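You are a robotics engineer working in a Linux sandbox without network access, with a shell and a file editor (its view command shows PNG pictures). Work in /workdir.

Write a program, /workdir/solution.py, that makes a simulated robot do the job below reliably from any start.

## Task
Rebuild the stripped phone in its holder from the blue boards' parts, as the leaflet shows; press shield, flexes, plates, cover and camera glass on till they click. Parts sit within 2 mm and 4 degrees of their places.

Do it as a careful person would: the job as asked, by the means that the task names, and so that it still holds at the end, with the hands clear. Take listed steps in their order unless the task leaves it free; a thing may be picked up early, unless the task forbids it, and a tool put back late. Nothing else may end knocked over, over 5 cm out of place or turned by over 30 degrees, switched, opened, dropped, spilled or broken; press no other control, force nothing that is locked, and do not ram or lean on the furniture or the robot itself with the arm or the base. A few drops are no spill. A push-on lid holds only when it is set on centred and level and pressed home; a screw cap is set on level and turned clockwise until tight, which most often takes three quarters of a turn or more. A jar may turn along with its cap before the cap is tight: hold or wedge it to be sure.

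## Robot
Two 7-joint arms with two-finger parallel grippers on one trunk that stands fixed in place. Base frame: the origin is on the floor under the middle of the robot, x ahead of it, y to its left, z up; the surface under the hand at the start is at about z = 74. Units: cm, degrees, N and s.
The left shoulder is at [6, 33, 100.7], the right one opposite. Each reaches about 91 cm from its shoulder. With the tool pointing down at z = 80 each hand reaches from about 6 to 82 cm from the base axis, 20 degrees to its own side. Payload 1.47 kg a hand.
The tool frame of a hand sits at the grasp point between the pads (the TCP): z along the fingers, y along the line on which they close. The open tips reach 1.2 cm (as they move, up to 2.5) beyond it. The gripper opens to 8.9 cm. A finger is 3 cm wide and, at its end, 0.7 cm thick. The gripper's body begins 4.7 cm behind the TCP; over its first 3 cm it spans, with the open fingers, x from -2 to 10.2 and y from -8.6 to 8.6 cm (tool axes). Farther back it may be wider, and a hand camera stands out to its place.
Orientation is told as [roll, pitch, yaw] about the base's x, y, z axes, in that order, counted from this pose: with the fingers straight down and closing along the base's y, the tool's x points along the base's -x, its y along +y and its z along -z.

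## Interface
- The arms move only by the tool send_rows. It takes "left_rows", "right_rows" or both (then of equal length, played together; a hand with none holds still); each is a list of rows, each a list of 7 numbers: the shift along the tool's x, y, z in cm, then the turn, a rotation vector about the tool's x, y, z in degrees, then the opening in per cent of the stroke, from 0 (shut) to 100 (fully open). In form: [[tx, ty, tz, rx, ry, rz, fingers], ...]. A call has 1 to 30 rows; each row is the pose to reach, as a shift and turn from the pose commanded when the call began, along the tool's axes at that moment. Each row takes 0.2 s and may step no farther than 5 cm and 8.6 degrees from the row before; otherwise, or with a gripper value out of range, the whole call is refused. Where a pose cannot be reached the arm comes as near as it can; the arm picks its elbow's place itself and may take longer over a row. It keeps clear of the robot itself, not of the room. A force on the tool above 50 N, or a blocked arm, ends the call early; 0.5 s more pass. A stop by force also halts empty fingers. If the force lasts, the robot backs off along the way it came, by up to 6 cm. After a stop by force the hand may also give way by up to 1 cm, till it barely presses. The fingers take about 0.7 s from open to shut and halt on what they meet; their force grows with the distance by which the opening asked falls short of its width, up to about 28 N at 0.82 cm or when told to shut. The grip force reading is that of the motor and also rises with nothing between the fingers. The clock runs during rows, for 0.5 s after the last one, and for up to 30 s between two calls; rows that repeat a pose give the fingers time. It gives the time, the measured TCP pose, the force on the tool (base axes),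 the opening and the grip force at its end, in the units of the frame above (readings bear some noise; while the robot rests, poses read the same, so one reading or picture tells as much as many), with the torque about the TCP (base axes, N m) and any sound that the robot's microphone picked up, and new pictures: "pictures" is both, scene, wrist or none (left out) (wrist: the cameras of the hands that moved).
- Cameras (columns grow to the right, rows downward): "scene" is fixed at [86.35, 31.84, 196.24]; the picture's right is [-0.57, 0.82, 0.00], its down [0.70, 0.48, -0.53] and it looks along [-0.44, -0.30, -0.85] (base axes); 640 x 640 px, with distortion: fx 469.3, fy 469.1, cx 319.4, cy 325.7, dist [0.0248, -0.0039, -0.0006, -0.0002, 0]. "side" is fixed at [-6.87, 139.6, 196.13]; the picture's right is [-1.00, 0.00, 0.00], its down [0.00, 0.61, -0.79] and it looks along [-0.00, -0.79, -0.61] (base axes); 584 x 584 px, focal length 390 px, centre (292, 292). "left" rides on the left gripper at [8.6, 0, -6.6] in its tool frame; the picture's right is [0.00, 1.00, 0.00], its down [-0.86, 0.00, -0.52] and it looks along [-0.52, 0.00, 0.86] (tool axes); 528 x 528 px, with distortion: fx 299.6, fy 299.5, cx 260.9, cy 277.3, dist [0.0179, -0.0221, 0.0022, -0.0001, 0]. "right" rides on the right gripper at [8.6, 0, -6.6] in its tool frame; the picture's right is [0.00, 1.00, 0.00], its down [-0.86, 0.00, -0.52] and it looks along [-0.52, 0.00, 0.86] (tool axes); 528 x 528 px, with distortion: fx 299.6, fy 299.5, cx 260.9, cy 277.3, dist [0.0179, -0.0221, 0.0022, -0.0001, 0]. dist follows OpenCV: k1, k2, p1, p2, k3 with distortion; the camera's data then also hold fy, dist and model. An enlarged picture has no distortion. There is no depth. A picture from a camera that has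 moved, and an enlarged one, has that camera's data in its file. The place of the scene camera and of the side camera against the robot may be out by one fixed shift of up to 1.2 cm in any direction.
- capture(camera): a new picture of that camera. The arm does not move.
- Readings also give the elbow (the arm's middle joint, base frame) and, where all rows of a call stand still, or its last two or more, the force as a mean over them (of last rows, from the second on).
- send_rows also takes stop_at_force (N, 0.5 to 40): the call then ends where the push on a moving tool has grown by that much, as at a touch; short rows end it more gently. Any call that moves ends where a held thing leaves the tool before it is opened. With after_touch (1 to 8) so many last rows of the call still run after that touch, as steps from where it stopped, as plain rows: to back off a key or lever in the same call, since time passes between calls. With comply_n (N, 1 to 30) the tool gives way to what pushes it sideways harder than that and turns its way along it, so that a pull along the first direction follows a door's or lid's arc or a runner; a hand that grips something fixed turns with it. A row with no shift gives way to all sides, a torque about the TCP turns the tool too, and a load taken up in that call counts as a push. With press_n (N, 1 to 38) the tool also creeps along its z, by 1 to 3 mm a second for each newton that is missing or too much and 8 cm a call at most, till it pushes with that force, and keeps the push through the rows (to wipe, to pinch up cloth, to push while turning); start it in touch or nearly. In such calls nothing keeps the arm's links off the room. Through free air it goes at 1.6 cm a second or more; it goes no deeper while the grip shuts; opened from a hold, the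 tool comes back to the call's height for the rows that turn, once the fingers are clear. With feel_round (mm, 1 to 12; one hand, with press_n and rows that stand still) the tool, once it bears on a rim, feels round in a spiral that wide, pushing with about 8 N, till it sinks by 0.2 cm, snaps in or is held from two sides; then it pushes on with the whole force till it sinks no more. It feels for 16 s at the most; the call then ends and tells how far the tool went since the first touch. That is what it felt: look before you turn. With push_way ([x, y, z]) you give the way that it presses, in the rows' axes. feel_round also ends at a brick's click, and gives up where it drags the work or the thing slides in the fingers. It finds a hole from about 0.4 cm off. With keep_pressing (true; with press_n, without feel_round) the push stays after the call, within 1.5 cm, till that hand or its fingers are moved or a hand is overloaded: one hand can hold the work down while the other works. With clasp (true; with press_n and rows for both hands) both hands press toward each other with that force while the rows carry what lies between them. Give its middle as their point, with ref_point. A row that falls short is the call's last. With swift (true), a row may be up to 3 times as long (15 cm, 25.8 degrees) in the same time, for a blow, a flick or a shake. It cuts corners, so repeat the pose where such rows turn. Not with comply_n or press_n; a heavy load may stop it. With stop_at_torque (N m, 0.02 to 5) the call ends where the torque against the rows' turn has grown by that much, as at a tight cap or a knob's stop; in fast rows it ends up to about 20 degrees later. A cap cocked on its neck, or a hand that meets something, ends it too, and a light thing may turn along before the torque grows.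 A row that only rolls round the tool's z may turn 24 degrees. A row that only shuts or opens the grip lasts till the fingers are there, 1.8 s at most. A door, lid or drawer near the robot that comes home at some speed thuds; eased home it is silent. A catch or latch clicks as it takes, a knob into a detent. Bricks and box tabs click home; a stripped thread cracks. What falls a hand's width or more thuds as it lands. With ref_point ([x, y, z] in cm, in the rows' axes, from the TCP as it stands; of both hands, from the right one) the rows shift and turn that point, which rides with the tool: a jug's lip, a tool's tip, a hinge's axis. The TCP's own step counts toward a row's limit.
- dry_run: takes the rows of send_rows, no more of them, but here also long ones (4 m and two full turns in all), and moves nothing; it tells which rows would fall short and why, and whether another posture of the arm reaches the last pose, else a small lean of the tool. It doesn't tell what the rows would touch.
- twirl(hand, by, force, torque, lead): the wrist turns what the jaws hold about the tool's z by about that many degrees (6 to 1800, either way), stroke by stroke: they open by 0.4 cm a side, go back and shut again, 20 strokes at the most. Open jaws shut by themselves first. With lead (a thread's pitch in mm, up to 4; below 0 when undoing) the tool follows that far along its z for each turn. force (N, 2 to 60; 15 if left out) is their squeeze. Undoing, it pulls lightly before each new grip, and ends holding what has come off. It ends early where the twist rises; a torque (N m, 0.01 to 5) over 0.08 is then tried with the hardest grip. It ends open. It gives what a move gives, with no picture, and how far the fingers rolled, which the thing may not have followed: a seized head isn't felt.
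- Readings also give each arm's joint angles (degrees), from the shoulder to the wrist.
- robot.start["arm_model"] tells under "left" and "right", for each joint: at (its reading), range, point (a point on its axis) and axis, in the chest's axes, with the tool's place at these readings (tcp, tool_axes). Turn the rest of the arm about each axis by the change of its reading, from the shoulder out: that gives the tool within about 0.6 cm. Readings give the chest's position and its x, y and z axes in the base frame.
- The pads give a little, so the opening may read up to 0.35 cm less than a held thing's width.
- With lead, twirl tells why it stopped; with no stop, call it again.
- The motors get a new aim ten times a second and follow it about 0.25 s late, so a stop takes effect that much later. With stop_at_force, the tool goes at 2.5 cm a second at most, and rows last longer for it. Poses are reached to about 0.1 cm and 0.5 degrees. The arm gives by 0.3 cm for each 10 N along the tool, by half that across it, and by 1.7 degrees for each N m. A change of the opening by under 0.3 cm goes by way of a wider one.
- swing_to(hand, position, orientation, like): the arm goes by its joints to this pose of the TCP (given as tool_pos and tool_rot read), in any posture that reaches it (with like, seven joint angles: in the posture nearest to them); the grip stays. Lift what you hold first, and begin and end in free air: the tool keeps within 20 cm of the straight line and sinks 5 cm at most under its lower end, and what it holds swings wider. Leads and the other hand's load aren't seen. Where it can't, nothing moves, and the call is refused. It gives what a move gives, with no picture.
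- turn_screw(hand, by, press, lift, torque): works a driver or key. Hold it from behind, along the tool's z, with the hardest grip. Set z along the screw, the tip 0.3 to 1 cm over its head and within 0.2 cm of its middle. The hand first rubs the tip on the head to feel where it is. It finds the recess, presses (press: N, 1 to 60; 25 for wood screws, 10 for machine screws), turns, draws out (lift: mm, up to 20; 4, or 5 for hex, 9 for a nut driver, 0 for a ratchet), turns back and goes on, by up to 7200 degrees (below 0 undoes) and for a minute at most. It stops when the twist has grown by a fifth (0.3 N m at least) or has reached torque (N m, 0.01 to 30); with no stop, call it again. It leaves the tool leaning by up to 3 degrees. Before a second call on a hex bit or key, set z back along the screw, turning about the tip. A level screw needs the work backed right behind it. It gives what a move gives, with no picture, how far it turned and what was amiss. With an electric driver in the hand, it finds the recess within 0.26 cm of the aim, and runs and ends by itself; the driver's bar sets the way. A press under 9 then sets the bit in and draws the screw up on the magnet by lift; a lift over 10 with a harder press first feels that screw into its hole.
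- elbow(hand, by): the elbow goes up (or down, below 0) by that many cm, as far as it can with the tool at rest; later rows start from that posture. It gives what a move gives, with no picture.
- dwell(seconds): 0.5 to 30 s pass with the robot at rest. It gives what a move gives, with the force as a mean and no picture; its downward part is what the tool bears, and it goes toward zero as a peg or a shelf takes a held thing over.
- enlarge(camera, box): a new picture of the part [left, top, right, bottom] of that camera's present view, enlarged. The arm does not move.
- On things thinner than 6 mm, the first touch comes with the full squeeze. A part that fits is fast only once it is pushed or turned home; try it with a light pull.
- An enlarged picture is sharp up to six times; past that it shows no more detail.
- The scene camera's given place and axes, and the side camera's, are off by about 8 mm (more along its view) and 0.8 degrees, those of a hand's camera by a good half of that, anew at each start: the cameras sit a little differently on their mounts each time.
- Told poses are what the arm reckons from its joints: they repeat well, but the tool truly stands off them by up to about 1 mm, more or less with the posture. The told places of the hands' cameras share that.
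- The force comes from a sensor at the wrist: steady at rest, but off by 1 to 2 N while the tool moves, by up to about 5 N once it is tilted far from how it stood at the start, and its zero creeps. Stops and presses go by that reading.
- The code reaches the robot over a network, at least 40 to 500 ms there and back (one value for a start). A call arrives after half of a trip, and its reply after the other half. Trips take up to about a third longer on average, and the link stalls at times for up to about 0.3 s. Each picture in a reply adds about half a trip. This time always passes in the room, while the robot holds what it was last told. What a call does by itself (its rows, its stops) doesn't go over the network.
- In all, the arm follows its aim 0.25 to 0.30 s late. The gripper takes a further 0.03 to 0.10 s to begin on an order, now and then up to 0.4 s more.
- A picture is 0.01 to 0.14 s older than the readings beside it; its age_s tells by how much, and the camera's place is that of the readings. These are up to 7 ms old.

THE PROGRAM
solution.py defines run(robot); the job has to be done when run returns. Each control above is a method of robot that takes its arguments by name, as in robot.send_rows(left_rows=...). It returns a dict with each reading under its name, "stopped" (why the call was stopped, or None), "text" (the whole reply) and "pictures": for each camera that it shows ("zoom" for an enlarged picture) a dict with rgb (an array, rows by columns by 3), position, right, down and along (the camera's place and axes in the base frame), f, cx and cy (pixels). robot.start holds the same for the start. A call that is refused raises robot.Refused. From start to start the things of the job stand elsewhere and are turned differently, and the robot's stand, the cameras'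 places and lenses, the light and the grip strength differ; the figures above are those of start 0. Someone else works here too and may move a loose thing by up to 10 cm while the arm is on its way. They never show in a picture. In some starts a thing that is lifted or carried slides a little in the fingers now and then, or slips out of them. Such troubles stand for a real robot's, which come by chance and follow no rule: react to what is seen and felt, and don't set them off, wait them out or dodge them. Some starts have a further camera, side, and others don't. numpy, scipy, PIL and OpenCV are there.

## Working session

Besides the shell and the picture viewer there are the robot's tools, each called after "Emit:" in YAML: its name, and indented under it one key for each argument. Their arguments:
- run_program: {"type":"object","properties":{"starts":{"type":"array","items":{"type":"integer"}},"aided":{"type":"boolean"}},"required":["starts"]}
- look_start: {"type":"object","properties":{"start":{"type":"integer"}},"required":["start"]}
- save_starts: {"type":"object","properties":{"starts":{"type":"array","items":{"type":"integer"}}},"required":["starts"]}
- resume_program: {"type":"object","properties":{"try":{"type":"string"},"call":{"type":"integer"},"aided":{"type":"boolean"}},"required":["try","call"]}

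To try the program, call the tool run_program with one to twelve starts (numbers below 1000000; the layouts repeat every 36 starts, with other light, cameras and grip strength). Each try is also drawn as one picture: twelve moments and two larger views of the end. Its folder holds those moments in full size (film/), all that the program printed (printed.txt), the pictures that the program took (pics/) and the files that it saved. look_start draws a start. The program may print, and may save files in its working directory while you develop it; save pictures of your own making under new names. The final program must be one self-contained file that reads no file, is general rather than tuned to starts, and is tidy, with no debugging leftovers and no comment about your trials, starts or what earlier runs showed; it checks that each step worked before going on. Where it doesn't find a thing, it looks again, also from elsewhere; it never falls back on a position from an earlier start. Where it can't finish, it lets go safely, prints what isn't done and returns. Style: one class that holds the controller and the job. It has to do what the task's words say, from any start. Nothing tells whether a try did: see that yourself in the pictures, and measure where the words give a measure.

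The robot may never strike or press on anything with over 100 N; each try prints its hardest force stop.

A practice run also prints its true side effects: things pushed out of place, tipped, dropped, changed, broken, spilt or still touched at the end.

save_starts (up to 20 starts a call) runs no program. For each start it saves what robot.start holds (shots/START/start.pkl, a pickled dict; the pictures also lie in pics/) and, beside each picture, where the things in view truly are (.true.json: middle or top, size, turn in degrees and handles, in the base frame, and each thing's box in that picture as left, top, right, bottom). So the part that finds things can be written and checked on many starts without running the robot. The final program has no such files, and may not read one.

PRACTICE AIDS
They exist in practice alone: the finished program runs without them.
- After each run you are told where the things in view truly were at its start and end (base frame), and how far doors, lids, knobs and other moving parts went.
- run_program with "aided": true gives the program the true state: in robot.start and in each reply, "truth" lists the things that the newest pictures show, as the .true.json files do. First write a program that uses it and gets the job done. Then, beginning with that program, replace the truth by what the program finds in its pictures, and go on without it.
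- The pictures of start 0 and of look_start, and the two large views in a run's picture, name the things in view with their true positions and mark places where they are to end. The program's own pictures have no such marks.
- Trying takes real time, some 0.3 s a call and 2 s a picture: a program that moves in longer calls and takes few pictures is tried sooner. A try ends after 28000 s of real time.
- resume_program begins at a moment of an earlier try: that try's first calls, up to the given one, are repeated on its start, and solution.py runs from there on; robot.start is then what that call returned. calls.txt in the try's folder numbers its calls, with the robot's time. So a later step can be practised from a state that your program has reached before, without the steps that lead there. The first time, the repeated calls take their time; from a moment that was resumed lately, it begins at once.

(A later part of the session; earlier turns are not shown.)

```bash
cd /workdir && sed -n 1,480p core.py
```

```text
"""Rebuilds a stripped phone in its holder from the parts on the two blue boards.

Each hand leans 45 degrees outward and grips with the low corner of its pads, which
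puts its camera right above the part. Parts, phone and fingers are measured by fitting
their outlines to enlarged pictures; heights are taken by touch.

Poses are 4 x 4 matrices in cm. A thing's own axes: u along the phone toward its dock,
v across it toward the cameras' side, w up.
"""
from types import SimpleNamespace as Record

import cv2
import numpy as np
from numpy.lib.stride_tricks import sliding_window_view
from scipy.ndimage import gaussian_filter1d, maximum_filter, maximum_filter1d
from scipy.optimize import least_squares
from scipy.spatial.transform import Rotation

SIDE = {"left": 1, "right": -1}
STROKE = 8.88
LEAN = 45
EASY_TURN = 55
PACE = 1.2  # cm a row over the table: within longer rows the hand dips
SHOULDER = {"left": (6, 33, 0), "right": (6, -33, 0)}  # from the chest
ARM_REACH, WRIST_OFFSET, HAND_LENGTH = 64, 7.6, 24.7
STRETCHED = 25  # the elbow's angle at the arm's longest reach
# A finger as boxes: how far out from its pad and back from its tip each lies, and its half sizes.
FINGER = [(0.34, 2.95, (1.58, 0.39, 3.0)), (0.9, 3.5, (0.95, 0.5, 3.0)), (0.9, 6.5, (1.9, 1.9, 2.3))]
WALL = -40  # the wrist keeps to the left of this
OVERSTEP = 17  # and no farther than this on the side of the other arm
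SWIVEL = {"left": 20, "right": -25}  # third joint: turns both elbows to the left, away from the wall
TABLE = 74.0
BOARD_THICKNESS = 0.5
PEDESTAL = 0.8
FLOOR_HEIGHT = 1.65

# The parts, by the leaflet's steps.
# home: place on the board. seat: what the part rests on, and where.
# shapes: each (u, v, length, breadth, corner radius, bottom, top); the first is the body.
# rings: half axes of printed ellipses, for a part whose body looks like its seat. hollow: shapes seen from below.
# grip: (u, v, w) of the pads' corner, and any further lean. width: what lies between the pads.
# pinch: how far short of that they are told to close.
# twist: how far it may turn between the pads, where that is more than its length suggests.
# clear: least height of that corner above the seat. drift: how far it swings back as it drops from there.
# spots: where the part is pressed. ends: where a fingertip slides it, if not at its spots.
# eager: it clicks at the lightest touch. traps: loose parts that are checked once more before it goes on.
# sure: the fit's quality that tells it from its empty seat or its underside.
PARTS = {
    "main board": dict(
        hand="left", home=(-3.0, -4.0), seat=("phone", -3.85, -0.8, 0), pocket=True,
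        shapes=[(0, 0, 2.7, 3.6, 0.06, 0, 0.15), (-0.5, 0, 1.2, 1.6, 0.04, 0.15, 0.3),
                (0.95, 1.1, 0.64, 1.04, 0.15, 0.15, 0.3), (0.95, -1.1, 0.64, 1.04, 0.15, 0.15, 0.3)],
        grip=(0, 0.45, -0.08), width=2.68, clear=0.2, spots=[(-0.5, 0, 0.3)], sure=0.85),
    "dock board": dict(
        hand="right", home=(-6.6, -11.5), seat=("phone", 5.25, 0, 0), pocket=True,
        shapes=[(0, 0, 2.3, 1.6, 0.06, 0, 0.14), (-0.76, 0.3, 0.64, 1.04, 0.15, 0.14, 0.28),
                (0.77, 0, 0.74, 0.86, 0.15, 0.14, 0.45)],
        grip=(0, 0, -0.07), width=2.28, clear=0.25, spots=[(0.77, 0, 0.45)], sure=0.85),
    "front camera": dict(
        hand="left", home=(0.0, -11.5), seat=("phone", -5.95, -2.05, 0), pocket=True,
        shapes=[(0, 0, 0.9, 0.9, 0.06, 0, 0.5), (0, 0, 0.7, 0.7, 0, 0.5, 0.5)],
        grip=(0, 0, 0.22), width=0.9, clear=0.25, spots=[(0, 0, 0.5)]),
    "ear speaker": dict(
        hand="left", home=(-4.2, -11.5), seat=("phone", -5.95, -0.2, 0), pocket=True,
        shapes=[(0, 0, 0.9, 1.5, 0.06, 0, 0.45), (0, 0, 0.7, 1.3, 0, 0.45, 0.45)],
        grip=(0, 0.3, 0.2), width=0.9, clear=0.25, spots=[(0, 0, 0.45)]),
    "wide camera": dict(
        hand="left", home=(4.2, -7.6), seat=("phone", -4.25, 1.95, 0), pocket=True,
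        shapes=[(0, 0, 1.1, 1.1, 0.06, 0, 0.6), (0, 0, 0.8, 0.8, 0.4, 0.6, 0.75)],
        grip=(0, 0, 0.24), width=1.1, clear=0.18, spots=[(0, 0, 0.75)]),
    "main camera": dict(
        hand="left", home=(4.2, -11.5), seat=("phone", -5.75, 1.95, 0), pocket=True,
        shapes=[(0, 0, 1.3, 1.3, 0.06, 0, 0.6), (0, 0, 1.0, 1.0, 0.5, 0.6, 0.75)],
        grip=(0, -0.48, 0.36), width=1.3, twist=5, clear=0.64, drift=0.04, spots=[(0, 0, 0.75)]),
    "coin motor": dict(
        hand="right", home=(3.2, -11.5), seat=("phone", 4.61, 2.05, 0), pocket=True,
        shapes=[(0, 0, 1.0, 1.0, 0.5, 0, 0.4), (0, 0, 0.71, 0.71, 0.355, 0.4, 0.4)],
        grip=(0, 0, -0.03), width=1.0, pinch=0.22, clear=0.18, spots=[(0, 0, 0.4)]),
    "headphone jack": dict(
        hand="right", home=(7.2, -11.5), seat=("phone", 5.87, 1.95, 0), pocket=True,
        shapes=[(0, 0, 1.1, 0.9, 0.06, 0, 0.5), (0.395, 0, 0.19, 0.8, 0, 0.5, 0.5)],
        grip=(0, 0, 0.26), width=1.1, clear=0.45, spots=[(0, 0, 0.5)]),
    "speaker box": dict(
        hand="right", home=(-1.2, -11.5), seat=("phone", 5.25, -2.0, 0), pocket=True,
        shapes=[(0, 0, 2.3, 1.3, 0.06, 0, 0.5), (0, 0, 2.1, 1.1, 0, 0.5, 0.5),
                (-0.36, 0, 1.22, 0.87, 0.33, 0.5, 0.5), (0.735, 0, 0.38, 0.38, 0.19, 0.5, 0.5)],
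        grip=(0, 0, 0.22), width=2.28, clear=0.25, spots=[(0, 0, 0.5)]),
    "battery": dict(
        hand="right", home=(-5.2, -5.4), seat=("phone", 0.8, -0.35, 0), pocket=True,
        shapes=[(0, 0, 6.0, 4.6, 0.1, 0, 0.45), (-2.72, 0, 0.54, 4.56, 0, 0.45, 0.45),
                (0.85, -0.93, 3.56, 2.4, 0.2, 0.45, 0.45), (0.85, -0.93, 3.44, 2.28, 0.16, 0.45, 0.45)],
        grip=(0, -0.2, 0.15), width=6.0, clear=0.18, spots=[(0, 0, 0.45)], ends=[(-2, 0, 0.45), (2, 0, 0.45)]),
    "chip shield": dict(
        hand="left", home=(3.0, -3.2), seat=("main board", -0.5, 0, 0.3),
        shapes=[(0, 0, 1.46, 1.86, 0.1, -0.15, 0.12)], hollow=[(0, 0, 1.26, 1.66, 0.04, 0, 0.15)],
        grip=(0, 0.17, -0.1), width=1.47, clear=0.18, spots=[(0, 0, 0.12)], clicks=True, eager=True, sure=0.88,
        traps=["main board", "dock board", "battery"]),
    "battery flex": dict(
        hand="right", home=(5.6, -1.1), seat=("main board", 1.82, -1.1, 0.45),
        shapes=[(0, 0, 2.2, 0.85, 0.1, 0, 0.1), (0.8, 0, 0.42, 0.62, 0.1, 0.1, 0.1),
                (-0.87, 0, 0.45, 0.85, 0.05, 0.1, 0.1)],
        grip=(0, 0, -0.12), width=2.2, clear=0.05, spots=[(-0.87, 0, 0.1)], clicks=True, eager=True),
    "long flex": dict(
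        hand="right", home=(-4.0, 0.3), seat=("phone", 0.8, 0.3, 0.45),
        shapes=[(0, 0, 7.85, 0.85, 0.1, 0, 0.1), (-3.69, 0, 0.46, 0.85, 0.05, 0.1, 0.1),
                (3.69, 0, 0.46, 0.85, 0.05, 0.1, 0.1)],
        grip=(0, 0, -0.15), width=7.84, clear=0.05, spots=[(-3.7, 0, 0.1), (3.7, 0, 0.1)], clicks=True),
    "charging coil": dict(
        hand="right", home=(5.0, -6.1), seat=("phone", 1.65, -1.35, 0.45),
        shapes=[(0, 0, 3.4, 2.3, 0.3, 0, 0.1)], rings=[(1.505, 1.015), (0.73, 0.332)],
        grip=(0, 0, -0.12), width=3.39, clear=0.06, spots=[(0, 0, 0.1)]),
    "dock plate": dict(
        hand="left", home=(3.6, 4.0), seat=("phone", 5.3, 0, 0.62),
        shapes=[(0, 0, 2.4, 5.3, 0.25, 0, 0.16), (0.7, 1.14, 0.32, 0.32, 0.16, 0.16, 0.16),
                (0.7, -1.07, 0.32, 0.32, 0.16, 0.16, 0.16), (-0.36, 2.03, 0.98, 0.165, 0, 0.16, 0.16),
                (-0.36, -2.03, 0.98, 0.165, 0, 0.16, 0.16)],
        grip=(0, 0, -0.08), width=2.4, clear=0.05, spots=[(0.3, 0, 0.16)], clicks=True,
        traps=["front camera", "ear speaker", "coin motor", "headphone jack", "speaker box"]),
    "board plate": dict(
        hand="left", home=(-2.2, 3.0), seat=("phone", -4.45, -0.65, 0.62),
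        shapes=[(0, 0, 4.1, 3.9, 0.25, 0, 0.16), (-1.5, 1.62, 0.32, 0.32, 0.16, 0.16, 0.16),
                (-1.5, -0.53, 0.32, 0.32, 0.16, 0.16, 0.16), (0.38, 1.4, 2.38, 0.11, 0, 0.16, 0.16),
                (0.38, -1.41, 2.38, 0.11, 0, 0.16, 0.16)],
        grip=(0, 0, -0.08), width=4.08, clear=0.05, spots=[(-1.0, 0.4, 0.16)], clicks=True),
    "back cover": dict(
        hand="right", home=(0.0, 8.5), seat=("phone", 0, 0, 0),
        shapes=[(0, 0, 13.6, 6.0, 0.6, 0, 0.93), (-4.98, 1.92, 2.96, 1.47, 0.2, 0.93, 0.93)],
        grip=(-6.63, 1.92, 0.5, 5), width=0.32, pinch=0.32, clear=0.78, spots=[(0, 0, 0.93)],
        ends=[(-4.5, -0.5, 0.93), (4.5, 0, 0.93)], clicks=True, traps=["wide camera", "main camera", "charging coil"]),
    "camera glass": dict(
        hand="left", home=(0.0, 10.55), seat=("back cover", -5.0, 1.95, 0.8),
        shapes=[(0, 0, 3.25, 1.73, 0.28, 0.13, 0.34), (-0.73, 0, 1.1, 1.1, 0.55, 0.34, 0.34),
                (0.72, 0, 0.92, 0.92, 0.46, 0.34, 0.34)],
        grip=(0, 0, 0.08), width=3.3, clear=0.24, spots=[(0, 0, 0.34)], clicks=True, eager=True),
}
BOARDS = {"left": (0, 0, 12.8, 27.8, 0.6, 0, 0), "right": (0, 0, 18.8, 27.8, 0.6, 0, 0)}
HOLDER = (0, 0, 16.5, 8.3, 0.6, -0.28, -0.28)
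BEZEL = (0, 0, 14.47, 6.88, 1.0, -0.28, 0)
RIM = (0, 0, 13.11, 5.49, 0.6, 0, 0.22)
TABS = [(u, 0, size, size, 0, -1.6, top) for u in (-9.5, 9.5) for size, top in ((2.1, -1.3), (0.9, -1.05))]
SCREW_HEADS = [(u, 0, -1.2) for u in (-9.5, 9.5)]  # on the tabs; they look like a small round part
CLEARING = -11  # v of free table between the boards, where a stray part is laid down
FORECOURT = -26  # v of free table where the hand has room to turn a part over
STEEP = 21  # the most that a hand can lean further with its fingers on the table
MAX_TURN = 3.3
RIB_HEIGHT = 0.15
POCKET_PLAY = 0.06
BEVEL = 0.025
AJAR = 0.14  # the fingers let go by this little, so that they guide the part and spare its neighbours
DRAG = 0.007  # how far opening fingers draw a part back, for each cm of its width


def frame(x=0.0, y=0.0, z=0.0, rx=0.0, ry=0.0, rz=0.0):
    """The pose with this shift and this rotation vector, in degrees."""
    pose = np.eye(4)
    pose[:3, :3] = Rotation.from_rotvec([rx, ry, rz], degrees=True).as_matrix()
    pose[:3, 3] = x, y, z
    return pose


def between(start, end):
    """The shift and rotation vector that lead from start to end, in start's axes."""
    step = np.linalg.inv(start) @ end
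    return np.r_[step[:3, 3], Rotation.from_matrix(step[:3, :3]).as_rotvec(degrees=True)]


def unlike(one, other, shift, turn):
    """How far two poses differ, in multiples of a shift and a turn."""
    return np.linalg.norm(between(one, other) / np.r_[shift * np.ones(3), turn * np.ones(3)])


def apply(pose, points):
    return np.asarray(points, float) @ pose[:3, :3].T + pose[:3, 3]


def yaw_of(pose):
    return np.degrees(np.arctan2(pose[1, 0], pose[0, 0]))


def tilt_of(pose):
    return np.degrees(np.arccos(np.clip(pose[2, 2], -1, 1)))


def apart(one, other):
    """The distance between two poses over the table."""
    return np.linalg.norm(one[:2, 3] - other[:2, 3])


def heading_of(pose):
    """How far a pose is turned from the phone's way, in which a hand leans straight outward."""
    return (yaw_of(pose) + 270) % 360 - 180


def is_steep(tool):
    return tool[2, 2] > -np.cos(np.radians(LEAN + 12))


def level(pose, height=None):
    """The same place and heading without tilt, at another height if one is given."""
    return frame(*pose[:2, 3], pose[2, 3] if height is None else height, rz=yaw_of(pose))


def sits(part, offset, slack):
    """Whether a part lies well at this offset from its seat."""
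    corners = np.array([*part.shapes[0][2:4], 0]) / 2 * [[1, 1, 0], [1, -1, 0], [-1, 1, 0], [-1, -1, 0]]
    marks = corners if part.pocket else np.array(part.ends or part.spots)
    limit = 0.12 if part.clicks else 0.07 + 0.006 * part.size
    return abs(apply(offset, marks) - marks).max() < limit + slack and abs(yaw_of(offset)) < MAX_TURN


def symmetry(shapes):
    """The least turn after which a part looks the same."""
    _, _, length, breadth, radius, _, _ = shapes[0]
    if {(-u, -v, *rest) for u, v, *rest in shapes} != set(shapes):
        return 360
    return 180 if length != breadth else 90 if 2 * radius < length else 5


def lying(part):
    """A copy of a part; if it is overturned, as a block on its lowest face that rolls upright about its u."""
    _, _, length, breadth, _, bottom, top = part.shapes[0]
    sizes = np.array([length, breadth, top - bottom])
    flat = min(length, breadth) > 3 * sizes[2]
    if tilt_of(part.pose) < (90 if flat else 45):
        return Record(**vars(part), base=np.eye(4), upright=True)

    def merit(turn):
        pose, (across, along, _) = part.pose @ turn, sizes @ abs(turn[:3, :3])
        handy = (along > across) == flat if abs(along - across) > 0.3 else True
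        stands = pose[2, 2] - flat * (turn[2, 2] > -0.5)
        return 100 * stands + 4 * abs(turn[2, 1]) + 2 * handy - 0.2 * turn[2, 1] - abs(heading_of(pose)) / 180

    turn = max((frame(0, 0, 0, *way) for way in Rotation.create_group("O").as_rotvec(degrees=True)), key=merit)
    across, along, height = sizes @ abs(turn[:3, :3])
    base = part.middle @ turn @ frame(z=-height / 2)
    block_only = dict(pose=part.pose @ base, shapes=[(0, 0, across, along, 0, 0, height)], top=height, width=across,
                      grip=frame(z=0.4 * height - 0.12), edges=moved(np.linalg.inv(base) @ part.middle, part.solid))
    return Record(**{**vars(part), **block_only}, base=base, upright=False, flat=flat)


def finger_length(gap):
    """How far the tips reach beyond the TCP; the fingers swing on an arc."""
    return np.sqrt(30.25 - (gap / 2 - 0.894) ** 2) - 2.99


def corner(gap, lean=LEAN):
    """The level frame midway between the pads' low corners, in the tool's frame."""
    c, s = np.cos(np.radians(lean)), np.sin(np.radians(lean))
    return np.array([[0, c, s, -1.5], [1, 0, 0, 0], [0, s, -c, finger_length(gap)], [0, 0, 0, 1]])


def tool_for(place, gap, lean=LEAN):
    return place @ np.linalg.inv(corner(gap, lean))


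def hand_points(width):
    """Points on the underside of the open fingers and of the gripper's body, in the pads' frame."""
    points = [(side * (width / 2 + out), along, abs(along) + rise) for side in (-1, 1)
              for along in np.linspace(-2, 2, 21) for out, rise in ((0.1, 0), (0.55, 0), (1.0, 0), (1.7, 0.75))]
    return np.array([*points, (8.6, -5.4, 4.2), (-8.6, -5.4, 4.2), *((x, -10.3, 4.7) for x in (-3, 0, 3))])


def outline(shapes, inward=False, walls=False, sign=0, spacing=0.15, faces=0):
    """Edge points as rows: place, normal, tangent, depth of the wall below, sign of contrast, faces (see facing)."""
    rows = []
    for u, v, length, breadth, radius, bottom, top in shapes:
        half = np.array([length, breadth]) / 2 - radius
        marks = []
        for angle in np.arange(4) * np.pi / 2:
            normal = np.round([np.cos(angle), np.sin(angle)])
            along = np.array([-normal[1], normal[0]])
            run = abs(along) @ half - 0.04
            if run > 0:
                for t in np.linspace(-run, run, max(int(2 * run / spacing), 8)):
                    marks.append((normal * (half + radius) + t * along, normal))
            if radius > 0.155:
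                for turn in angle + np.radians([9, 27, 45, 63, 81]):
                    ray = np.array([np.cos(turn), np.sin(turn)])
                    marks.append(((normal + along) * half + radius * ray, ray))
        for point, normal in marks:
            normal = -normal if inward else normal
            rows.append([u + point[0], v + point[1], top, *normal, 0, -normal[1], normal[0], 0,
                         (top - bottom) * walls, sign, faces])
    return np.reshape(rows, (-1, 12))


def ring_outline(rings, height):
    rows = []
    for a, b in rings:
        for turn in np.linspace(0, 2 * np.pi, 60, endpoint=False):
            c, s = np.cos(turn), np.sin(turn)
            x, y = np.array([b * c, a * s]) / np.hypot(b * c, a * s)
            rows.append([a * c, b * s, height, x, y, 0, -y, x, 0, 0, 0, 1])
    return np.reshape(rows, (-1, 12))


def solid_outline(part):
    """A part's edges from all sides, about its body's middle."""
    _, _, length, breadth, radius, bottom, top = body = part.shapes[0]
    spacing, thick = max(part.size / 24, 0.15), top - bottom > 0.25

    def face(shape, marks):
        return np.vstack([outline([shape], spacing=spacing, faces=1 + thick), outline(marks, spacing=spacing, faces=1)])

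    edges = [face(body, part.shapes[1:]), ring_outline(part.rings, top)[::2],
             moved(frame(rx=180), face((*body[:6], -bottom), part.hollow))]
    heights = np.linspace(bottom + 0.06, top - 0.06, 5 * thick)
    if 2 * radius < length:
        u, v = length / 2 - 0.3 * radius, breadth / 2 - 0.3 * radius
        edges += [(a * u, b * v, z, a, 0, 0, 0, 0, -a * b, 0, 0, 2) for a in (-1, 1) for b in (-1, 1) for z in heights]
    else:
        edges += [(radius * ray.real, radius * ray.imag, z, ray.real, ray.imag, 0, 0, 0, 1, 0, 0, 3)
                  for ray in np.exp(1j * np.radians(np.arange(0, 360, 15))) for z in heights]
    return moved(frame(z=-(top + bottom) / 2), np.vstack(edges))


def finger_outline(gap):
    """The fingers' edges that the hand camera sees against the table, in the tool's frame."""
    length, rows = finger_length(gap), []
    c, s = np.cos(np.radians(38.5)), np.sin(np.radians(38.5))
    for side in (-1, 1):
        face, inward = side * (gap / 2 + 0.013), (0, -side, 0)
        rows += [(x, face, length - 0.089, *inward, 1, 0, 0) for x in np.linspace(-1.1, 1.1, 16)]
        rows += [(-1.49, face, length - z, *inward, 0, 0, 1) for z in np.linspace(0.5, 3.0, 16)]
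        rows += [(1.142 + 0.4 * c, face + side * y, length - 0.348 + 0.4 * s, c, 0, s, 0, 1, 0)
                 for y in np.linspace(0.2, 0.45, 8)]
        rows += [(1.542, face + side * 0.667, length - z, 0, side, 0, 0, 0, 1) for z in np.linspace(0.5, 1.3, 6)]
    return np.c_[rows, np.tile([0, 1, 0], (len(rows), 1))]


def moved(pose, edges):
    out = edges.copy()
    out[:, 0:3] = apply(pose, edges[:, 0:3])
    out[:, 3:6] = edges[:, 3:6] @ pose[:3, :3].T
    out[:, 6:9] = edges[:, 6:9] @ pose[:3, :3].T
    return out


def facing(edges, eye):
    """The edges that an eye sees, by their faces.

    0: always. 1: from above. 2: also from before their wall. 3: only as the silhouette of a round wall.
    """
    way, faces = eye - edges[:, :3], edges[:, 11]
    way /= np.linalg.norm(way, axis=1, keepdims=True)
    above, before = ((normals * way).sum(1) for normals in (np.cross(edges[:, 3:6], edges[:, 6:9]), edges[:, 3:6]))
    grazing = (abs(above) > 0.4) & (abs(before) < 0.13 * abs(above))
    return edges[np.where(faces == 3, grazing, (faces == 0) | (above > 0.15) | (before > 0.15) & (faces == 2))]


def block(pose, shape, margin=0.0):
    """A shape as a box that hides what lies behind it: its middle's pose and half sizes."""
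    u, v, length, breadth, _, bottom, top = shape
    half = np.array([length / 2 + margin, breadth / 2 + margin, (top - bottom) / 2])
    return pose @ frame(u, v, (bottom + top) / 2), half


def hidden(points, eye, blocks):
    """Which points cannot be seen from the eye."""
    out = np.zeros(points.shape[:-1], bool)
    for pose, half in blocks:
        inverse = np.linalg.inv(pose)
        start = apply(inverse, points)
        way = apply(inverse, eye) - start + 1e-9
        a, b = (-half - start) / way, (half - start) / way
        out |= np.minimum(a, b).max(-1).clip(0) < np.maximum(a, b).min(-1).clip(None, 1)
    return out


def headroom(points, table, blocks):
    """How far the points keep above the table and the level boxes that stand on it."""
    ground = np.full(len(points), table)
    for pose, half in blocks:
        over = (abs((points - pose[:3, 3]) @ pose[:3, :2]) < half[:2] + 0.1).all(1)
        ground[over] = np.maximum(ground[over], pose[2, 3] + half[2])
    return (points[:, 2] - ground).min()


def camera_of(picture):
    pose = frame(*picture["position"])
    pose[:3, :3] = Rotation.from_matrix(np.stack([picture[k] for k in ("right", "down", "along")], 1)).as_matrix()
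    return pose


def project(shot, points):
    local = apply(np.linalg.inv(shot.camera), points)
    x, y = (local[..., :2] / local[..., 2:].clip(0.1)).clip(-1.5, 1.5).T
    k1, k2, p1, p2, k3 = shot.dist
    r = x * x + y * y
    gain = 1 + r * (k1 + r * (k2 + r * k3))
    warped = np.array([x * gain + 2 * p1 * x * y + p2 * (r + 2 * x * x),
                       y * gain + 2 * p2 * x * y + p1 * (r + 2 * y * y)])
    return warped.T * shot.focal + shot.centre


def in_view(shot, pixels, margin=4):
    return ((pixels > margin) & (pixels < np.array(shot.image.shape[1::-1]) - 1 - margin)).all(-1)


def sample(image, pixels):
    pixels = pixels.astype(np.float32)
    return cv2.remap(image, pixels[..., 0], pixels[..., 1], cv2.INTER_LINEAR, borderMode=cv2.BORDER_REPLICATE)


def sight(shot, edges, pose, blocks):
    """Where a model's visible edges fall in a picture, and how they move with its pose."""
    eye = shot.camera[:3, 3]
    local_eye = apply(np.linalg.inv(pose), eye)
    edges = facing(edges, local_eye)
    points, normals = edges[:, 0:3].copy(), edges[:, 3:6]
    points[:, 2] -= (((local_eye - points) * normals).sum(1) > 0) * edges[:, 9]
    seen = in_view(shot, project(shot, apply(pose, points)))
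    seen &= ~hidden(apply(pose, points + 0.04 * normals + [0, 0, 0.01]), eye, [*shot.blocks, *blocks])
    points, edges = points[seen], edges[seen]
    pixels = project(shot, apply(pose, points))
    along = project(shot, apply(pose, points + 0.01 * edges[:, 6:9])) - pixels
    along /= np.linalg.norm(along, axis=1, keepdims=True)
    across = along[:, ::-1] * [-1, 1]
    across *= np.sign(((project(shot, apply(pose, points + 0.01 * edges[:, 3:6])) - pixels) * across).sum(1))[:, None]
    slopes = np.stack([((project(shot, apply(pose @ frame(*step), points)) - pixels) * across).sum(1) / 1e-3
                       for step in 1e-3 * np.eye(6)], 1)
    return Record(shot=shot, pixels=pixels, along=along, across=across, slopes=slopes, sign=edges[:, 10])


def contrast(view, reach):
    """Edge strength at every half pixel along each edge point's normal, reach pixels to either side."""
    offsets = np.arange(-2 * reach - 8, 2 * reach + 9) / 2
    line = view.pixels[:, None] + offsets[:, None] * view.across[:, None]
    profile = sum(sample(view.shot.image, line + k * view.along[:, None]) for k in (-3, -1.5, 0, 1.5, 3)) / 5
    slope = 2 * gaussian_filter1d(profile, 2, axis=1, order=1)[:, 8:-8]
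    signed = (view.sign[:, None] * slope.sum(2) / 1.7).clip(0)
    return np.where(view.sign[:, None] == 0, np.linalg.norm(slope, axis=2), signed)


def fit(shots, edges, guess, reach, spread, blocks=()):
    """Fits an edge model's pose to pictures; returns it with the share of edges that were found.

    reach: how far to search in up to three of the six freedoms. spread: how far each may be off.
    """
    pose, reach, spread = guess, np.array(reach, float), np.array(spread, float)
    axes, free = np.flatnonzero(reach), np.flatnonzero(spread)

    def views():
        return [view for view in (sight(shot, edges, pose, blocks) for shot in shots) if len(view.pixels) > 5]

    for _ in range(2 if len(axes) else 0):
        seen = views()
        if not seen:
            return guess, 0.0
        slopes = np.vstack([view.slopes[:, axes] for view in seen])
        travel = abs(slopes).max(0) * reach[axes]
        counts = np.ceil(travel / 0.8).clip(1, 12).astype(int)
        steps = reach[axes] / counts
        grid = np.stack(np.meshgrid(*[np.arange(-n, n + 1) * s for n, s in zip(counts, steps)])).reshape(len(axes), -1)
        span = int(travel.sum()) + 2
        strength = np.vstack([contrast(view, span) for view in seen])
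        strength = maximum_filter1d(strength / (strength + 0.03), 2 * int((travel / counts).max()) + 1, axis=1)
        cells = np.rint(2 * (slopes @ grid + span)).astype(int)
        change = np.zeros(6)
        change[axes] = grid[:, np.take_along_axis(strength, cells, 1).sum(0).argmax()]
        pose = pose @ frame(*change)
        reach[axes] = np.minimum(3 * steps, reach[axes])

    offsets = np.arange(-24, 25) / 2
    for band in (3, 2.5, 2, 2):
        seen = views()
        if not seen:
            return guess, 0.0
        slopes = np.vstack([view.slopes for view in seen])
        grain = np.clip(BEVEL * abs(slopes[:, :2]).max(), 1, 3)
        slopes, span = slopes[:, free], band * grain
        strength = np.vstack([contrast(view, 12) for view in seen])
        crests = (strength >= np.roll(strength, 1, 1)) & (strength > np.roll(strength, -1, 1)) & (abs(offsets) <= span)
        best = (crests * strength * np.exp(-(offsets / span) ** 2)).argmax(1).clip(1, 47)
        before, peak, after = (strength[np.arange(len(best)), best + k] for k in (-1, 0, 1))
        gaps = offsets[best] + 0.25 * (before - after) / (before - 2 * peak + after - 1e-9)
        found = (abs(gaps) <= span + 0.5) & (peak > max(0.008, 3 * np.percentile(strength, 30)))
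        gaps = np.where(found, gaps, 0)
        drift = between(guess, pose)[free]
        step = np.zeros(len(free))
```

```bash
cd /workdir && sed -n 480,940p core.py
```

```text
        step = np.zeros(len(free))
        for _ in range(6):
            weights = found * peak / (peak + 0.03) / (1 + ((gaps - slopes @ step) / grain) ** 2)
            weights *= 150 * len(seen) / len(gaps) / grain ** 2
            step = np.linalg.solve(slopes.T * weights @ slopes + np.diag(spread[free] ** -2),
                                   slopes.T * weights @ gaps - drift / spread[free] ** 2)
        change = np.zeros(6)
        change[free] = step
        pose = pose @ frame(*change)
    return pose, float(np.mean(found & (abs(gaps - slopes @ step) < 1.3 * grain)))


def ground_grid(middle, cells, scale):
    ticks = np.arange(-cells, cells + 1) / scale
    return np.dstack(np.meshgrid(ticks, ticks, [0.0])) + middle


def shadow(points, eye, middle):
    """Where points appear from an eye on the level plane through middle, counted from middle."""
    return (eye + (points - eye) * (middle[2] - eye[2]) / (points[..., 2:] - eye[2]) - middle)[..., :2]


def top_view(shot, ground, blur):
    """A picture laid on a grid of points, and which of them it shows."""
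    pixels = project(shot, ground)
    seen = in_view(shot, pixels) & ~hidden(ground, shot.camera[:3, 3], shot.blocks)
    return sample(cv2.GaussianBlur(shot.image, (0, 0), blur), pixels), seen


def edge_field(shot, ground, scale):
    """Edge strength on a level grid, as complex numbers whose angle is twice the edge normal's."""
    image, seen = top_view(shot, ground, 0.5 * shot.focal[0] / (shot.camera[2, 3] - ground[0, 0, 2]) / scale)
    twice = ((cv2.Sobel(image, -1, 1, 0) + 1j * cv2.Sobel(image, -1, 0, 1)) ** 2).sum(2) / 64
    size = np.sqrt(abs(twice)) + 1e-9
    return (seen * twice / (size * (size + 0.02))).astype(np.complex64)


def peaks(score, width):
    """The cells of a map's local maxima, highest first."""
    return sorted(map(tuple, np.argwhere(score == maximum_filter(score, width))), key=lambda cell: -score[cell])


def search(shot, edges, middle, span, yaws, scale):
    """Level poses within span of middle at which an edge model matches, best first."""
    radius = int(np.linalg.norm(edges[:, :2], axis=1).max() * scale) + 4
    ground = ground_grid(middle, int(span * scale) + radius, scale)
    field, inner, scores = edge_field(shot, ground, scale), np.s_[radius:-radius, radius:-radius], []
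    for yaw in yaws:
        turned = moved(frame(rz=yaw), edges)
        cells = np.rint(turned[:, :2] * scale).astype(int) + radius
        kernel = np.zeros((2 * radius + 1,) * 2, np.complex64)
        np.add.at(kernel, (cells[:, 1], cells[:, 0]), (turned[:, 3] + 1j * turned[:, 4]) ** 2 / len(edges))
        scores.append(sum(cv2.filter2D(f(field).copy(), -1, f(kernel).copy(), borderType=cv2.BORDER_CONSTANT)
                          for f in (np.real, np.imag))[inner])
    turn = np.argmax(scores, 0)
    return [frame(*ground[inner][cell], rz=yaws[turn[cell]]) for cell in peaks(np.max(scores, 0), scale + 1)[:4]]


def changes(before, after, part):
    """Spots of a part's size at which two pictures from one place differ, also close beside its pedestal."""
    eye, axis, size = after.camera[:3, 3], after.camera[:3, 2], np.sqrt(np.prod(part.shapes[0][2:4]))
    middle = eye + axis * (TABLE + FLOOR_HEIGHT - eye[2]) / axis[2] + [13, 0, 0]
    ground = ground_grid(middle, 280, 10)
    (old, seen), (new, still) = (top_view(shot, ground, 0.8) for shot in (before, after))
    old *= np.median((new / (old + 1e-3))[seen & still], axis=0)
    change = np.linalg.norm(np.maximum(new - cv2.dilate(old, None), cv2.erode(old, None) - new).clip(0), axis=2)
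    change = change / (change + 0.05) * (seen & still)
    beside = np.linalg.norm(ground - part.pedestal[:3, 3], axis=2) > 0.5 * part.size + 0.4
    whole, rest = (cv2.GaussianBlur(image, (0, 0), 3 * size) for image in (change, change * beside))

    def toward(points):
        return sample(whole, 10 * shadow(points, eye, middle)[None] + 280)[0]

    spots = []
    for image in (whole, rest):
        spots += [Record(place=ground[cell], eye=eye, strength=image[cell], toward=toward)
                  for cell in peaks(image, int(15 * size)) if image[cell] > 0.25
                  and all(np.linalg.norm(ground[cell] - spot.place) > 0.5 * part.size for spot in spots)]
    return spots


def spot_at(pose):
    """A spot like those of changes, at a place that is known without a picture."""
    place = np.array([*pose[:2, 3], TABLE + FLOOR_HEIGHT])
    return Record(place=place, eye=place + [0, 0, 35], strength=0.7, toward=lambda points: np.full(len(points), 0.7))


def attitudes(part, step):
    """The ways in which a part may lie, but for those that look alike."""
    turns, spins = [], np.arange(0, symmetry(part.shapes), step)
    for tilt in range(0, 181, 15):
        if part.size < 3 or abs(tilt - 90) > 40:
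            ways = np.linspace(0, 2 * np.pi, max(4 * round(6 * np.sin(np.radians(tilt))), 1), endpoint=False)
            turns += [frame(rx=tilt * np.cos(way), ry=tilt * np.sin(way)) for way in ways]
    return [turn @ spin for spin in (frame(rz=angle) for angle in spins) for turn in turns]


def tumble(shots, part, spot, step):
    """Poses of a part's middle near a spot, in any attitude, at which its edges match; best first."""
    middle, scale = spot.place, np.clip(18 / part.size, 4, 14)
    span, radius = int(0.6 * part.size * scale), int(part.size * scale) + 2
    reach = span + int(2 * scale)
    depths = np.linspace(-1.6, 1.6, int(scale) + 3)[:, None] * (spot.eye - middle) / (spot.eye - middle)[2]
    places = (ground_grid(middle, span, scale)[:, :, None] + depths).reshape(-1, 3)
    ground, prior = ground_grid(middle, reach + radius, scale), 0.5 + spot.toward(places) / spot.strength

    def cells(points, eye, limit):
        return tuple(np.rint(shadow(points, eye, middle) * scale).astype(int).clip(-limit, limit).T[::-1] + limit)

    views = [(shot.camera[:3, 3], sliding_window_view(edge_field(shot, ground, scale), (2 * reach + 1,) * 2),
              cells(places, shot.camera[:3, 3], reach)) for shot in shots]
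    found = []
    for turn in attitudes(part, step):
        edges, score = moved(frame(*middle) @ turn, part.solid), 0
        for eye, windows, shifts in views:
            seen = facing(edges, eye)
            start, end = (shadow(seen[:, :3] + run * seen[:, 6:9], eye, middle) for run in (0, 0.01))
            along = (end - start) @ [1, 1j]
            weights = -100 * along.conj() ** 2 / abs(along)
            match = np.tensordot(weights.astype(np.complex64), windows[cells(seen[:, :3], eye, radius)], 1)
            score += (match.real[shifts] - 0.15 * len(seen)) * prior
        score[places[:, 2] + edges[:, 2].min() - middle[2] < TABLE - 0.6] = -np.inf
        found.append((score.max(), frame(*places[score.argmax()]) @ turn))
    return [pose for _, pose in sorted(found, key=lambda entry: -entry[0])]


def lying_level(shot, part, spot, step):
    """Level poses of a part's middle in line with a spot, the best at each height."""
    edges, ray = facing(part.solid, np.array([0, 0, 100])), spot.eye - spot.place
    yaws, scale = np.arange(0, symmetry(part.shapes), step), np.clip(40 / part.size, 6, 20)
    places = [spot.place + ray * (height - spot.place[2]) / ray[2] for height in TABLE + np.arange(0.2, 3, 0.6)]
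    return [search(shot, edges, place, 0.5 + 0.15 * part.size, yaws, scale)[0] for place in places]


def squared(pose):
    """The nearest pose with one of its axes upright."""
    axis = max(np.r_[pose[:3, :3].T, -pose[:3, :3].T], key=lambda way: way[2])
    turn = Rotation.align_vectors([[0, 0, 1]], [axis])[0].as_rotvec(degrees=True)
    return pose @ frame(0, 0, 0, *turn @ pose[:3, :3])


def recognise(shots, part, spot):
    """Fits a part to pictures of a spot, however it lies; returns (pose of its middle, quality), likeliest first."""
    step, guesses, results = np.clip(16 / part.size, 3, 10), [], []
    for pose in tumble(shots, part, spot, step)[:400]:
        if len(guesses) < 11 and all(unlike(pose, other, 0.4, 20) > 1 for other in guesses):
            guesses.append(pose)
    loose = (0.3, 0.3, 0.3, 10, 10, 10)
    for pose in guesses + lying_level(shots[0], part, spot, step):
        for reach in ((0.15 + 0.03 * part.size,) * 3 + (0, 0, 0), (0, 0, 0, 10, 10, step)):
            pose, _ = fit(shots, part.solid, pose, reach, loose)
        for turn in (frame(), frame(rx=180), frame(ry=180), frame(rz=180)):
            flat = squared(pose @ turn)
            upright_axis = (0.3, 0.3, 0.3, *10 * abs(flat[2, :3]))
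            for guess, spread, favour in ((pose @ turn, loose, 1), (flat, upright_axis, 1.2)):
                result, quality = fit(shots, part.solid, guess, np.zeros(6), np.round(spread, 3))
                count = sum(len(sight(shot, part.solid, result, ()).pixels) for shot in shots)
                favour *= 0.5 + spot.toward(result[None, :3, 3])[0] / spot.strength
                results.append(((quality - 0.55) * count * favour, result, quality))
    return [result[1:] for result in sorted(results, key=lambda result: -result[0])]


class PhoneBuilder:
    """Moves the arms, measures with the hand cameras and does the job."""

    def __init__(self, robot):
        self.robot = robot
        self.reading = robot.start
        usual = dict(pocket=False, clicks=False, eager=False, rings=(), hollow=(), ends=None, traps=(), twist=0,
                     drift=0, pinch=0.3, sure=0.75)
        self.parts = {name: Record(name=name, **{**usual, **entry}) for name, entry in PARTS.items()}
        for part in self.parts.values():
            part.size, part.top, part.grip = max(part.shapes[0][2:4]), part.shapes[0][6], frame(*part.grip)
            part.tried, part.checks = [], 0
            part.edges = ring_outline(part.rings, part.top) if part.rings else outline(part.shapes)
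            part.solid, part.middle = solid_outline(part), frame(z=np.mean(part.shapes[0][5:]))
        self.aim = {hand: self.tool(hand) for hand in SIDE}
        self.opening = dict.fromkeys(SIDE, STROKE)
        self.mount = {hand: np.linalg.inv(self.aim[hand]) @ camera_of(robot.start["pictures"][hand]) for hand in SIDE}
        self.phone = {}
        self.floor = {}
        self.board = {}
        self.overviews = {}
        self.fitted = {"phone": np.eye(4)}
        self.active = None
        self.clicked = False

    # Arms

    def tool(self, hand):
        pose = frame(*self.reading[hand + "_tool_pos"])
        turn = Rotation.from_euler("xyz", self.reading[hand + "_tool_rot"], degrees=True)
        pose[:3, :3] = turn.as_matrix() @ np.diag([-1, 1, -1])
        return pose

    def gap(self, hand):
        return self.reading[hand + "_finger_gap"]

    def tip(self, hand):
        return self.tool(hand) @ corner(self.gap(hand))

    def load(self, hand):
        return self.reading[hand + "_ft_force"][2]

    def note(self, reply):
        self.reading = reply
        self.clicked |= "snap" in str(reply.get("heard"))

    def move(self, hand, *legs, **options):
        """Runs legs of (tool pose, opening in cm, cm a row); tells whether the last pose was reached."""
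        path, here = [], self.aim[hand]
        for target, opening, pace in legs:
            way = between(here, target)
            steps = np.linalg.norm(way.reshape(2, 3), axis=1) / [pace, np.clip(4 * pace, 2, 8)]
            count = max(1, int(np.ceil(steps.max() - 1e-6)))
            path += [(here @ frame(*(way * k / count)), opening) for k in range(1, count + 1)]
            here = target
        for first in range(0, len(path), 30):
            chunk = path[first:first + 30]
            rows = [[*between(self.aim[hand], pose).tolist(), float(np.clip(100 * opening / STROKE, 0, 100))]
                    for pose, opening in chunk]
            self.note(self.robot.send_rows(**{hand + "_rows": rows}, **options))
            self.aim[hand], self.opening[hand] = chunk[-1]
            if self.reading["stopped"] or "out of reach" in self.reading["text"]:
                self.aim[hand] = self.tool(hand)
                return False
        return True

    def posture(self, hand, target, way):
        """Joint angles for a tool pose, with the elbow up and the wrist turned little; way: its bend's sign, or 0."""
        model = self.robot.start["arm_model"][hand]
        chest, tool = frame(*self.reading["chest position"]), frame(*model["tcp"])
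        chest[:3, :3], tool[:3, :3] = np.transpose(self.reading["chest axes"]), np.transpose(model["tool_axes"])

        def error(angles):
            pose = chest
            for point, axis, turn in zip(np.array(model["point"]), np.array(model["axis"]), angles - model["at"]):
                pose = pose @ frame(*point, *(axis * turn)) @ frame(*-point)
            wishes = np.array([0.02 * angles[1], 0.04 * (angles[2] - SWIVEL[hand]), 0.01 * angles[4]])
            return np.r_[between(pose @ tool, target), wishes]

        limits = np.array(model["range"], float)
        if way:
            limits[5, int(way < 0)] = 0
        answers = [least_squares(error, [20, 30, SWIVEL[hand], 110, twist, bend, -twist], bounds=limits.T, max_nfev=60)
                   for twist in (60, -60) for bend in (30, -30) if bend * way >= 0]
        return min(answers, key=lambda answer: answer.cost).x.tolist()

    def strain(self, hand, pads):
        """By how much a pose of the pads overstretches the arm, or nears the wall or the other arm."""
        wrist = tool_for(pads, 1) @ frame(z=-HAND_LENGTH)
        x, y, z = apply(np.linalg.inv(wrist), np.add(self.reading["chest position"], SHOULDER[hand]))
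        stretch = np.hypot(np.hypot(x, y) - WRIST_OFFSET, z)
        return max(stretch - ARM_REACH, WALL - wrist[1, 3], -SIDE[hand] * wrist[1, 3] - OVERSTEP, 0)

    def at_ease(self, hand, pose, height=None, limit=EASY_TURN):
        """The same place without tilt, turned as much like the pose as the arm follows with ease."""
        yaws = np.clip(heading_of(pose), -limit, limit) * np.array([1, 0.5, 0]) - 90
        choices = [frame(*level(pose, height)[:3, 3], rz=yaw) for yaw in yaws]
        return min(choices, key=lambda pads: self.strain(hand, pads))

    def swing(self, hand, target, like):
        """Goes to a tool pose by the joints; tells whether the robot could."""
        place = target[:3, 3].tolist()
        turn = Rotation.from_matrix(target[:3, :3] @ np.diag([-1, 1, -1])).as_euler("xyz", degrees=True).tolist()
        try:
            reply = self.robot.swing_to(hand=hand, position=place, orientation=turn, like=like)
        except self.robot.Refused:
            return False
        self.note(reply)
        self.aim[hand] = self.tool(hand) if self.reading["stopped"] else target
        return not self.reading["stopped"]

    def lift(self, hand, height, opening=None, pace=0.6):
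        self.move(hand, (frame(z=height) @ self.aim[hand], self.opening[hand] if opening is None else opening, pace))

    def travel(self, hand, target, opening):
        """Goes over to a tool pose by way of the greater height.

        A last swing sheds what the rows have strayed, but not near a joint's limit, where it could change the posture.
        """
        here = self.aim[hand]
        rise = target[2, 3] - here[2, 3]
        legs = [(target, opening, PACE)]
        if rise > 0.2:
            legs = [(frame(z=rise) @ here, self.opening[hand], 2), *legs]
        elif rise < -0.5:
            legs = [(frame(z=-rise) @ target, opening, PACE), (target, opening, min(2.5, -rise / 2))]
        if not self.move(hand, *legs):
            return False
        angles = np.array(self.reading[hand + "_joint angles"])
        lowest, highest = np.transpose(self.robot.start["arm_model"][hand]["range"])
        if min(*(angles - lowest), *(highest - angles), angles[3] - STRETCHED) > 8:
            self.swing(hand, target, angles.tolist())
        return True

    def cross(self, hand, target, way=0):
        """Goes high over a tool pose by the joints, which sets the elbow afresh; a steep hand's wrist bends upward."""
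        high = frame(z=max(TABLE + 13 - target[2, 3], 0)) @ target
        like = self.posture(hand, target, 1 if is_steep(target) else way)
        for straighten in (False, False, True):
            tip = self.tip(hand)
            if straighten:
                straight = frame(*tip[:2, 3], max(tip[2, 3], TABLE + 11), rz=-90)
                self.move(hand, (tool_for(straight, self.gap(hand)), self.opening[hand], 2))
            elif tip[2, 3] < TABLE + 10:
                self.lift(hand, TABLE + 11 - tip[2, 3], pace=3)
            if self.tip(hand)[2, 3] > TABLE + 8 and self.swing(hand, high, like):
                return True
        return False

    def reach(self, hand, target, opening):
        """Goes to a tool pose: straight if it is near and the rows get there, else from above."""
        distance, turn = np.linalg.norm(between(self.aim[hand], target).reshape(2, 3), axis=1)
        if distance < 10 and turn < 40 and not is_steep(target) and self.travel(hand, target, opening):
            return True
        self.cross(hand, target)
        return self.travel(hand, target, opening)

    def touch(self, hand, expected, leeway):
        """Lowers the fingers gently on a surface about expected high; returns its height or None."""
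        opening, tip = self.opening[hand], self.aim[hand] @ corner(self.gap(hand))
        near, beyond = (tool_for(level(tip, expected + d), self.gap(hand)) for d in (leeway, -leeway))
        free = self.move(hand, (near, opening, 0.5), (beyond, opening, 0.1), stop_at_force=2)
        height = self.tip(hand)[2, 3]
        return None if free and height < expected - leeway + 0.15 else height

    def push(self, hand):
        """Presses straight down from a touch, harder while nothing has clicked, then lifts off."""
        for force in (6, 14):
            still, down = (self.aim[hand], self.opening[hand], 1), -self.aim[hand][2, :3]
            self.move(hand, *[still] * 7, press_n=force, push_way=down.tolist(), comply_n=2)
            self.aim[hand] = self.tool(hand)
            if self.clicked:
                break
        self.lift(hand, 1.4)
        self.aim[hand] = self.tool(hand)

    def park(self, hand):
        rest = tool_for(frame(54, 30 * SIDE[hand], TABLE + 16, rz=-90), self.opening[hand], 31)
        if not self.cross(hand, rest):
            self.travel(hand, rest, self.opening[hand])

    def let_go(self, hand):
        """Lowers what the fingers may hold until it touches, and opens them."""
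        if self.gap(hand) > 0.2 and self.reading[hand + "_gripper_force"] > 1.5:
            down = frame(z=TABLE + 0.2 - self.tip(hand)[2, 3]) @ self.aim[hand]
            self.move(hand, (down, self.opening[hand], 0.5), stop_at_force=2)
        self.lift(hand, 0, opening=self.gap(hand) + 0.5)

    def use(self, hand):
        """Takes the other hand out of the way."""
        if self.active not in (None, hand):
            self.park(self.active)
        self.active = hand

    # Cameras

    def shot(self, hand, picture):
        tool, gap = self.tool(hand), self.gap(hand)
        blocks = [(tool @ frame(0, side * (gap / 2 + out), finger_length(gap) - back), np.array(half))
                  for side in (-1, 1) for out, back, half in FINGER]
        return Record(image=np.sqrt(picture["rgb"].astype(np.float32) / 255), tool=tool, blocks=blocks,
                      camera=tool @ self.mount[hand], dist=picture.get("dist", np.zeros(5)),
                      focal=np.array([picture["f"], picture.get("fy", picture["f"])]),
                      centre=np.array([picture["cx"], picture["cy"]]))

    def capture(self, hand):
        return self.shot(hand, self.robot.capture(camera=hand)["pictures"][hand])

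    def look(self, hand, point, size):
        """An enlarged picture that shows a square of this size around a point."""
        lens = self.robot.start["pictures"][hand]
        x, y, z = apply(np.linalg.inv(self.tool(hand) @ self.mount[hand]), point)
        width = lens["rgb"].shape[0]
        side = int(np.clip(max(size, 8) * lens["f"] / z, width / 6, width))
        middle = lens["cx"] + lens["f"] * x / z, lens["cy"] + lens["f"] * y / z
        left, top = (int(np.clip(pixel - side / 2, 0, width - side)) for pixel in middle)
        reply = self.robot.enlarge(camera=hand, box=[left, top, left + side, top + side])
        return self.shot(hand, reply["pictures"]["zoom"])

    def overview(self, hand, front=False):
        """A picture of a hand's board and the phone, or of the table in front of them; always from the same place."""
        self.use(hand)
        board, phone = self.board[hand][:3, 3], self.phone[hand][:3, 3]
        x, lean = (phone[0] + FORECOURT, 5) if front else (max(board[0] - 20, phone[0] - 26), 31)
        self.cross(hand, tool_for(frame(x, (board[1] + phone[1]) / 2, TABLE + 24, rz=-90), 0, lean))
        self.lift(hand, 0, opening=0)
        return self.capture(hand)

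    def calibrate(self, hand):
        """Finds how the camera sits on its mount from the fingers' outline; tells whether it could."""
        shot = self.look(hand, apply(self.tool(hand), [0, 0, 1.2]), self.gap(hand) + 4)
        shot.blocks = []
        edges = moved(np.linalg.inv(self.mount[hand]), finger_outline(self.gap(hand)))
        guesses = [shot.camera @ frame(x, y, z) for x, y in ((0, 0), (1, 0), (-1, 0), (0, 1), (0, -1))
                   for z in (0, -0.9, 0.9, -1.8, 1.8)]
        pose, quality = max((fit([shot], edges, guess, (1, 1, 1, 0, 0, 0), (0.5, 0.5, 0.5, 0.1, 0.1, 0.4))
                             for guess in guesses), key=lambda result: result[1])
        if quality > 0.7:
            self.mount[hand] = self.mount[hand] @ np.linalg.inv(pose) @ shot.camera
        return quality > 0.7

    def board_outline(self, hand):
        edges = [outline([BOARDS[hand]], spacing=0.4)]
        edges += [moved(frame(*part.home, PEDESTAL), outline(part.shapes[:1], spacing=0.4))
                  for part in self.parts.values() if part.hand == hand]
        return np.vstack(edges)

    def phone_outline(self):
        """The edges of the phone as far as it is built, and the boxes that hide some of them."""
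        pockets = [(*part.seat[1:3], *np.add(part.shapes[0][2:4], POCKET_PLAY), 0.1, 0, RIB_HEIGHT)
                   for part in self.parts.values() if part.pocket and part.name not in self.fitted]
        edges = np.vstack([outline([BEZEL], walls=True, sign=1), outline([HOLDER], spacing=0.4)]
                          + [outline([pocket], inward=True, walls=True, sign=1) for pocket in pockets])
        length, breadth = RIM[2:4]
        walls = [(s * (length / 2 + 0.1), 0, 0.2, breadth, 0, 0, RIM[6]) for s in (-1, 1)]
        walls += [(0, s * (breadth / 2 + 0.1), length, 0.2, 0, 0, RIM[6]) for s in (-1, 1)]
        boxes = [block(np.eye(4), wall) for wall in walls]
        boxes += [block(self.fitted[name], part.shapes[0], 0.04)
                  for name, part in self.parts.items() if name in self.fitted]
        return edges, boxes

    def measure_phone(self, hand, blocks=(), near=True):
        """Where the phone appears from the arm's present posture; near: it was measured closely before."""
        edges, boxes = self.phone_outline()
        guess = self.phone[hand]
        boxes = [*((guess @ pose, half) for pose, half in boxes), *blocks]
        shots, results = [self.look(hand, guess[:3, 3], 17)], [(guess, 0.45)]
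        if not near:
            results.append(fit(shots, edges, guess, (0.4, 0.4, 0, 0, 0, 1.6), (0.5, 0.5, 0.3, 0.5, 0.5, 2), boxes))
        else:
            results.append(fit(shots, edges, guess, (0.15, 0.15, 0, 0, 0, 0.6), (0.1, 0.1, 0.05, 0.1, 0.1, 0.2), boxes))
        if results[1][1] < 0.75:
            pose, quality = fit(shots, edges, guess, (0.5, 0.5, 0.5, 0, 0, 0), (0.3, 0.3, 0.3, 0.1, 0.1, 0.5), boxes)
            results.append((pose, quality - 0.08))
        return max(results, key=lambda result: result[1])[0]

    # The job

    def survey(self, hand):
        """Calibrates a hand's camera and finds its board and the phone, from another place if need be."""
        yaws = np.arange(-136, -43, 2)
        for x, y, height in ((60, 18, 21), (64, 14, 27), (56, 24, 27), (64, 22, 16)):
            if not self.cross(hand, tool_for(frame(x, y * SIDE[hand], TABLE + height, rz=-90), 5, 31)):
                continue
            self.move(hand, (self.aim[hand], 6, 1))
            if not self.calibrate(hand):
                continue
            shot = self.capture(hand)
            for found, edges, middle, span, seen, lies, scale in (
                    (self.board, self.board_outline(hand), (68, 18 * SIDE[hand]), 36, PEDESTAL, BOARD_THICKNESS, 4),
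                    (self.phone, self.phone_outline()[0], (72, 5), 25, FLOOR_HEIGHT, FLOOR_HEIGHT, 6)):
                guess = level(search(shot, edges, (*middle, TABLE + seen), span, yaws, scale)[0], TABLE + lies)
                pose, quality = fit([shot], edges, guess, (0.5, 0.5, 0, 0, 0, 2), (1, 1, 0, 0, 0, 3))
                if quality > 0.65:
                    found[hand] = pose
            if hand in self.board and hand in self.phone:
                return
        raise RuntimeError(f"the {hand} hand's camera does not find its board and the phone")
```

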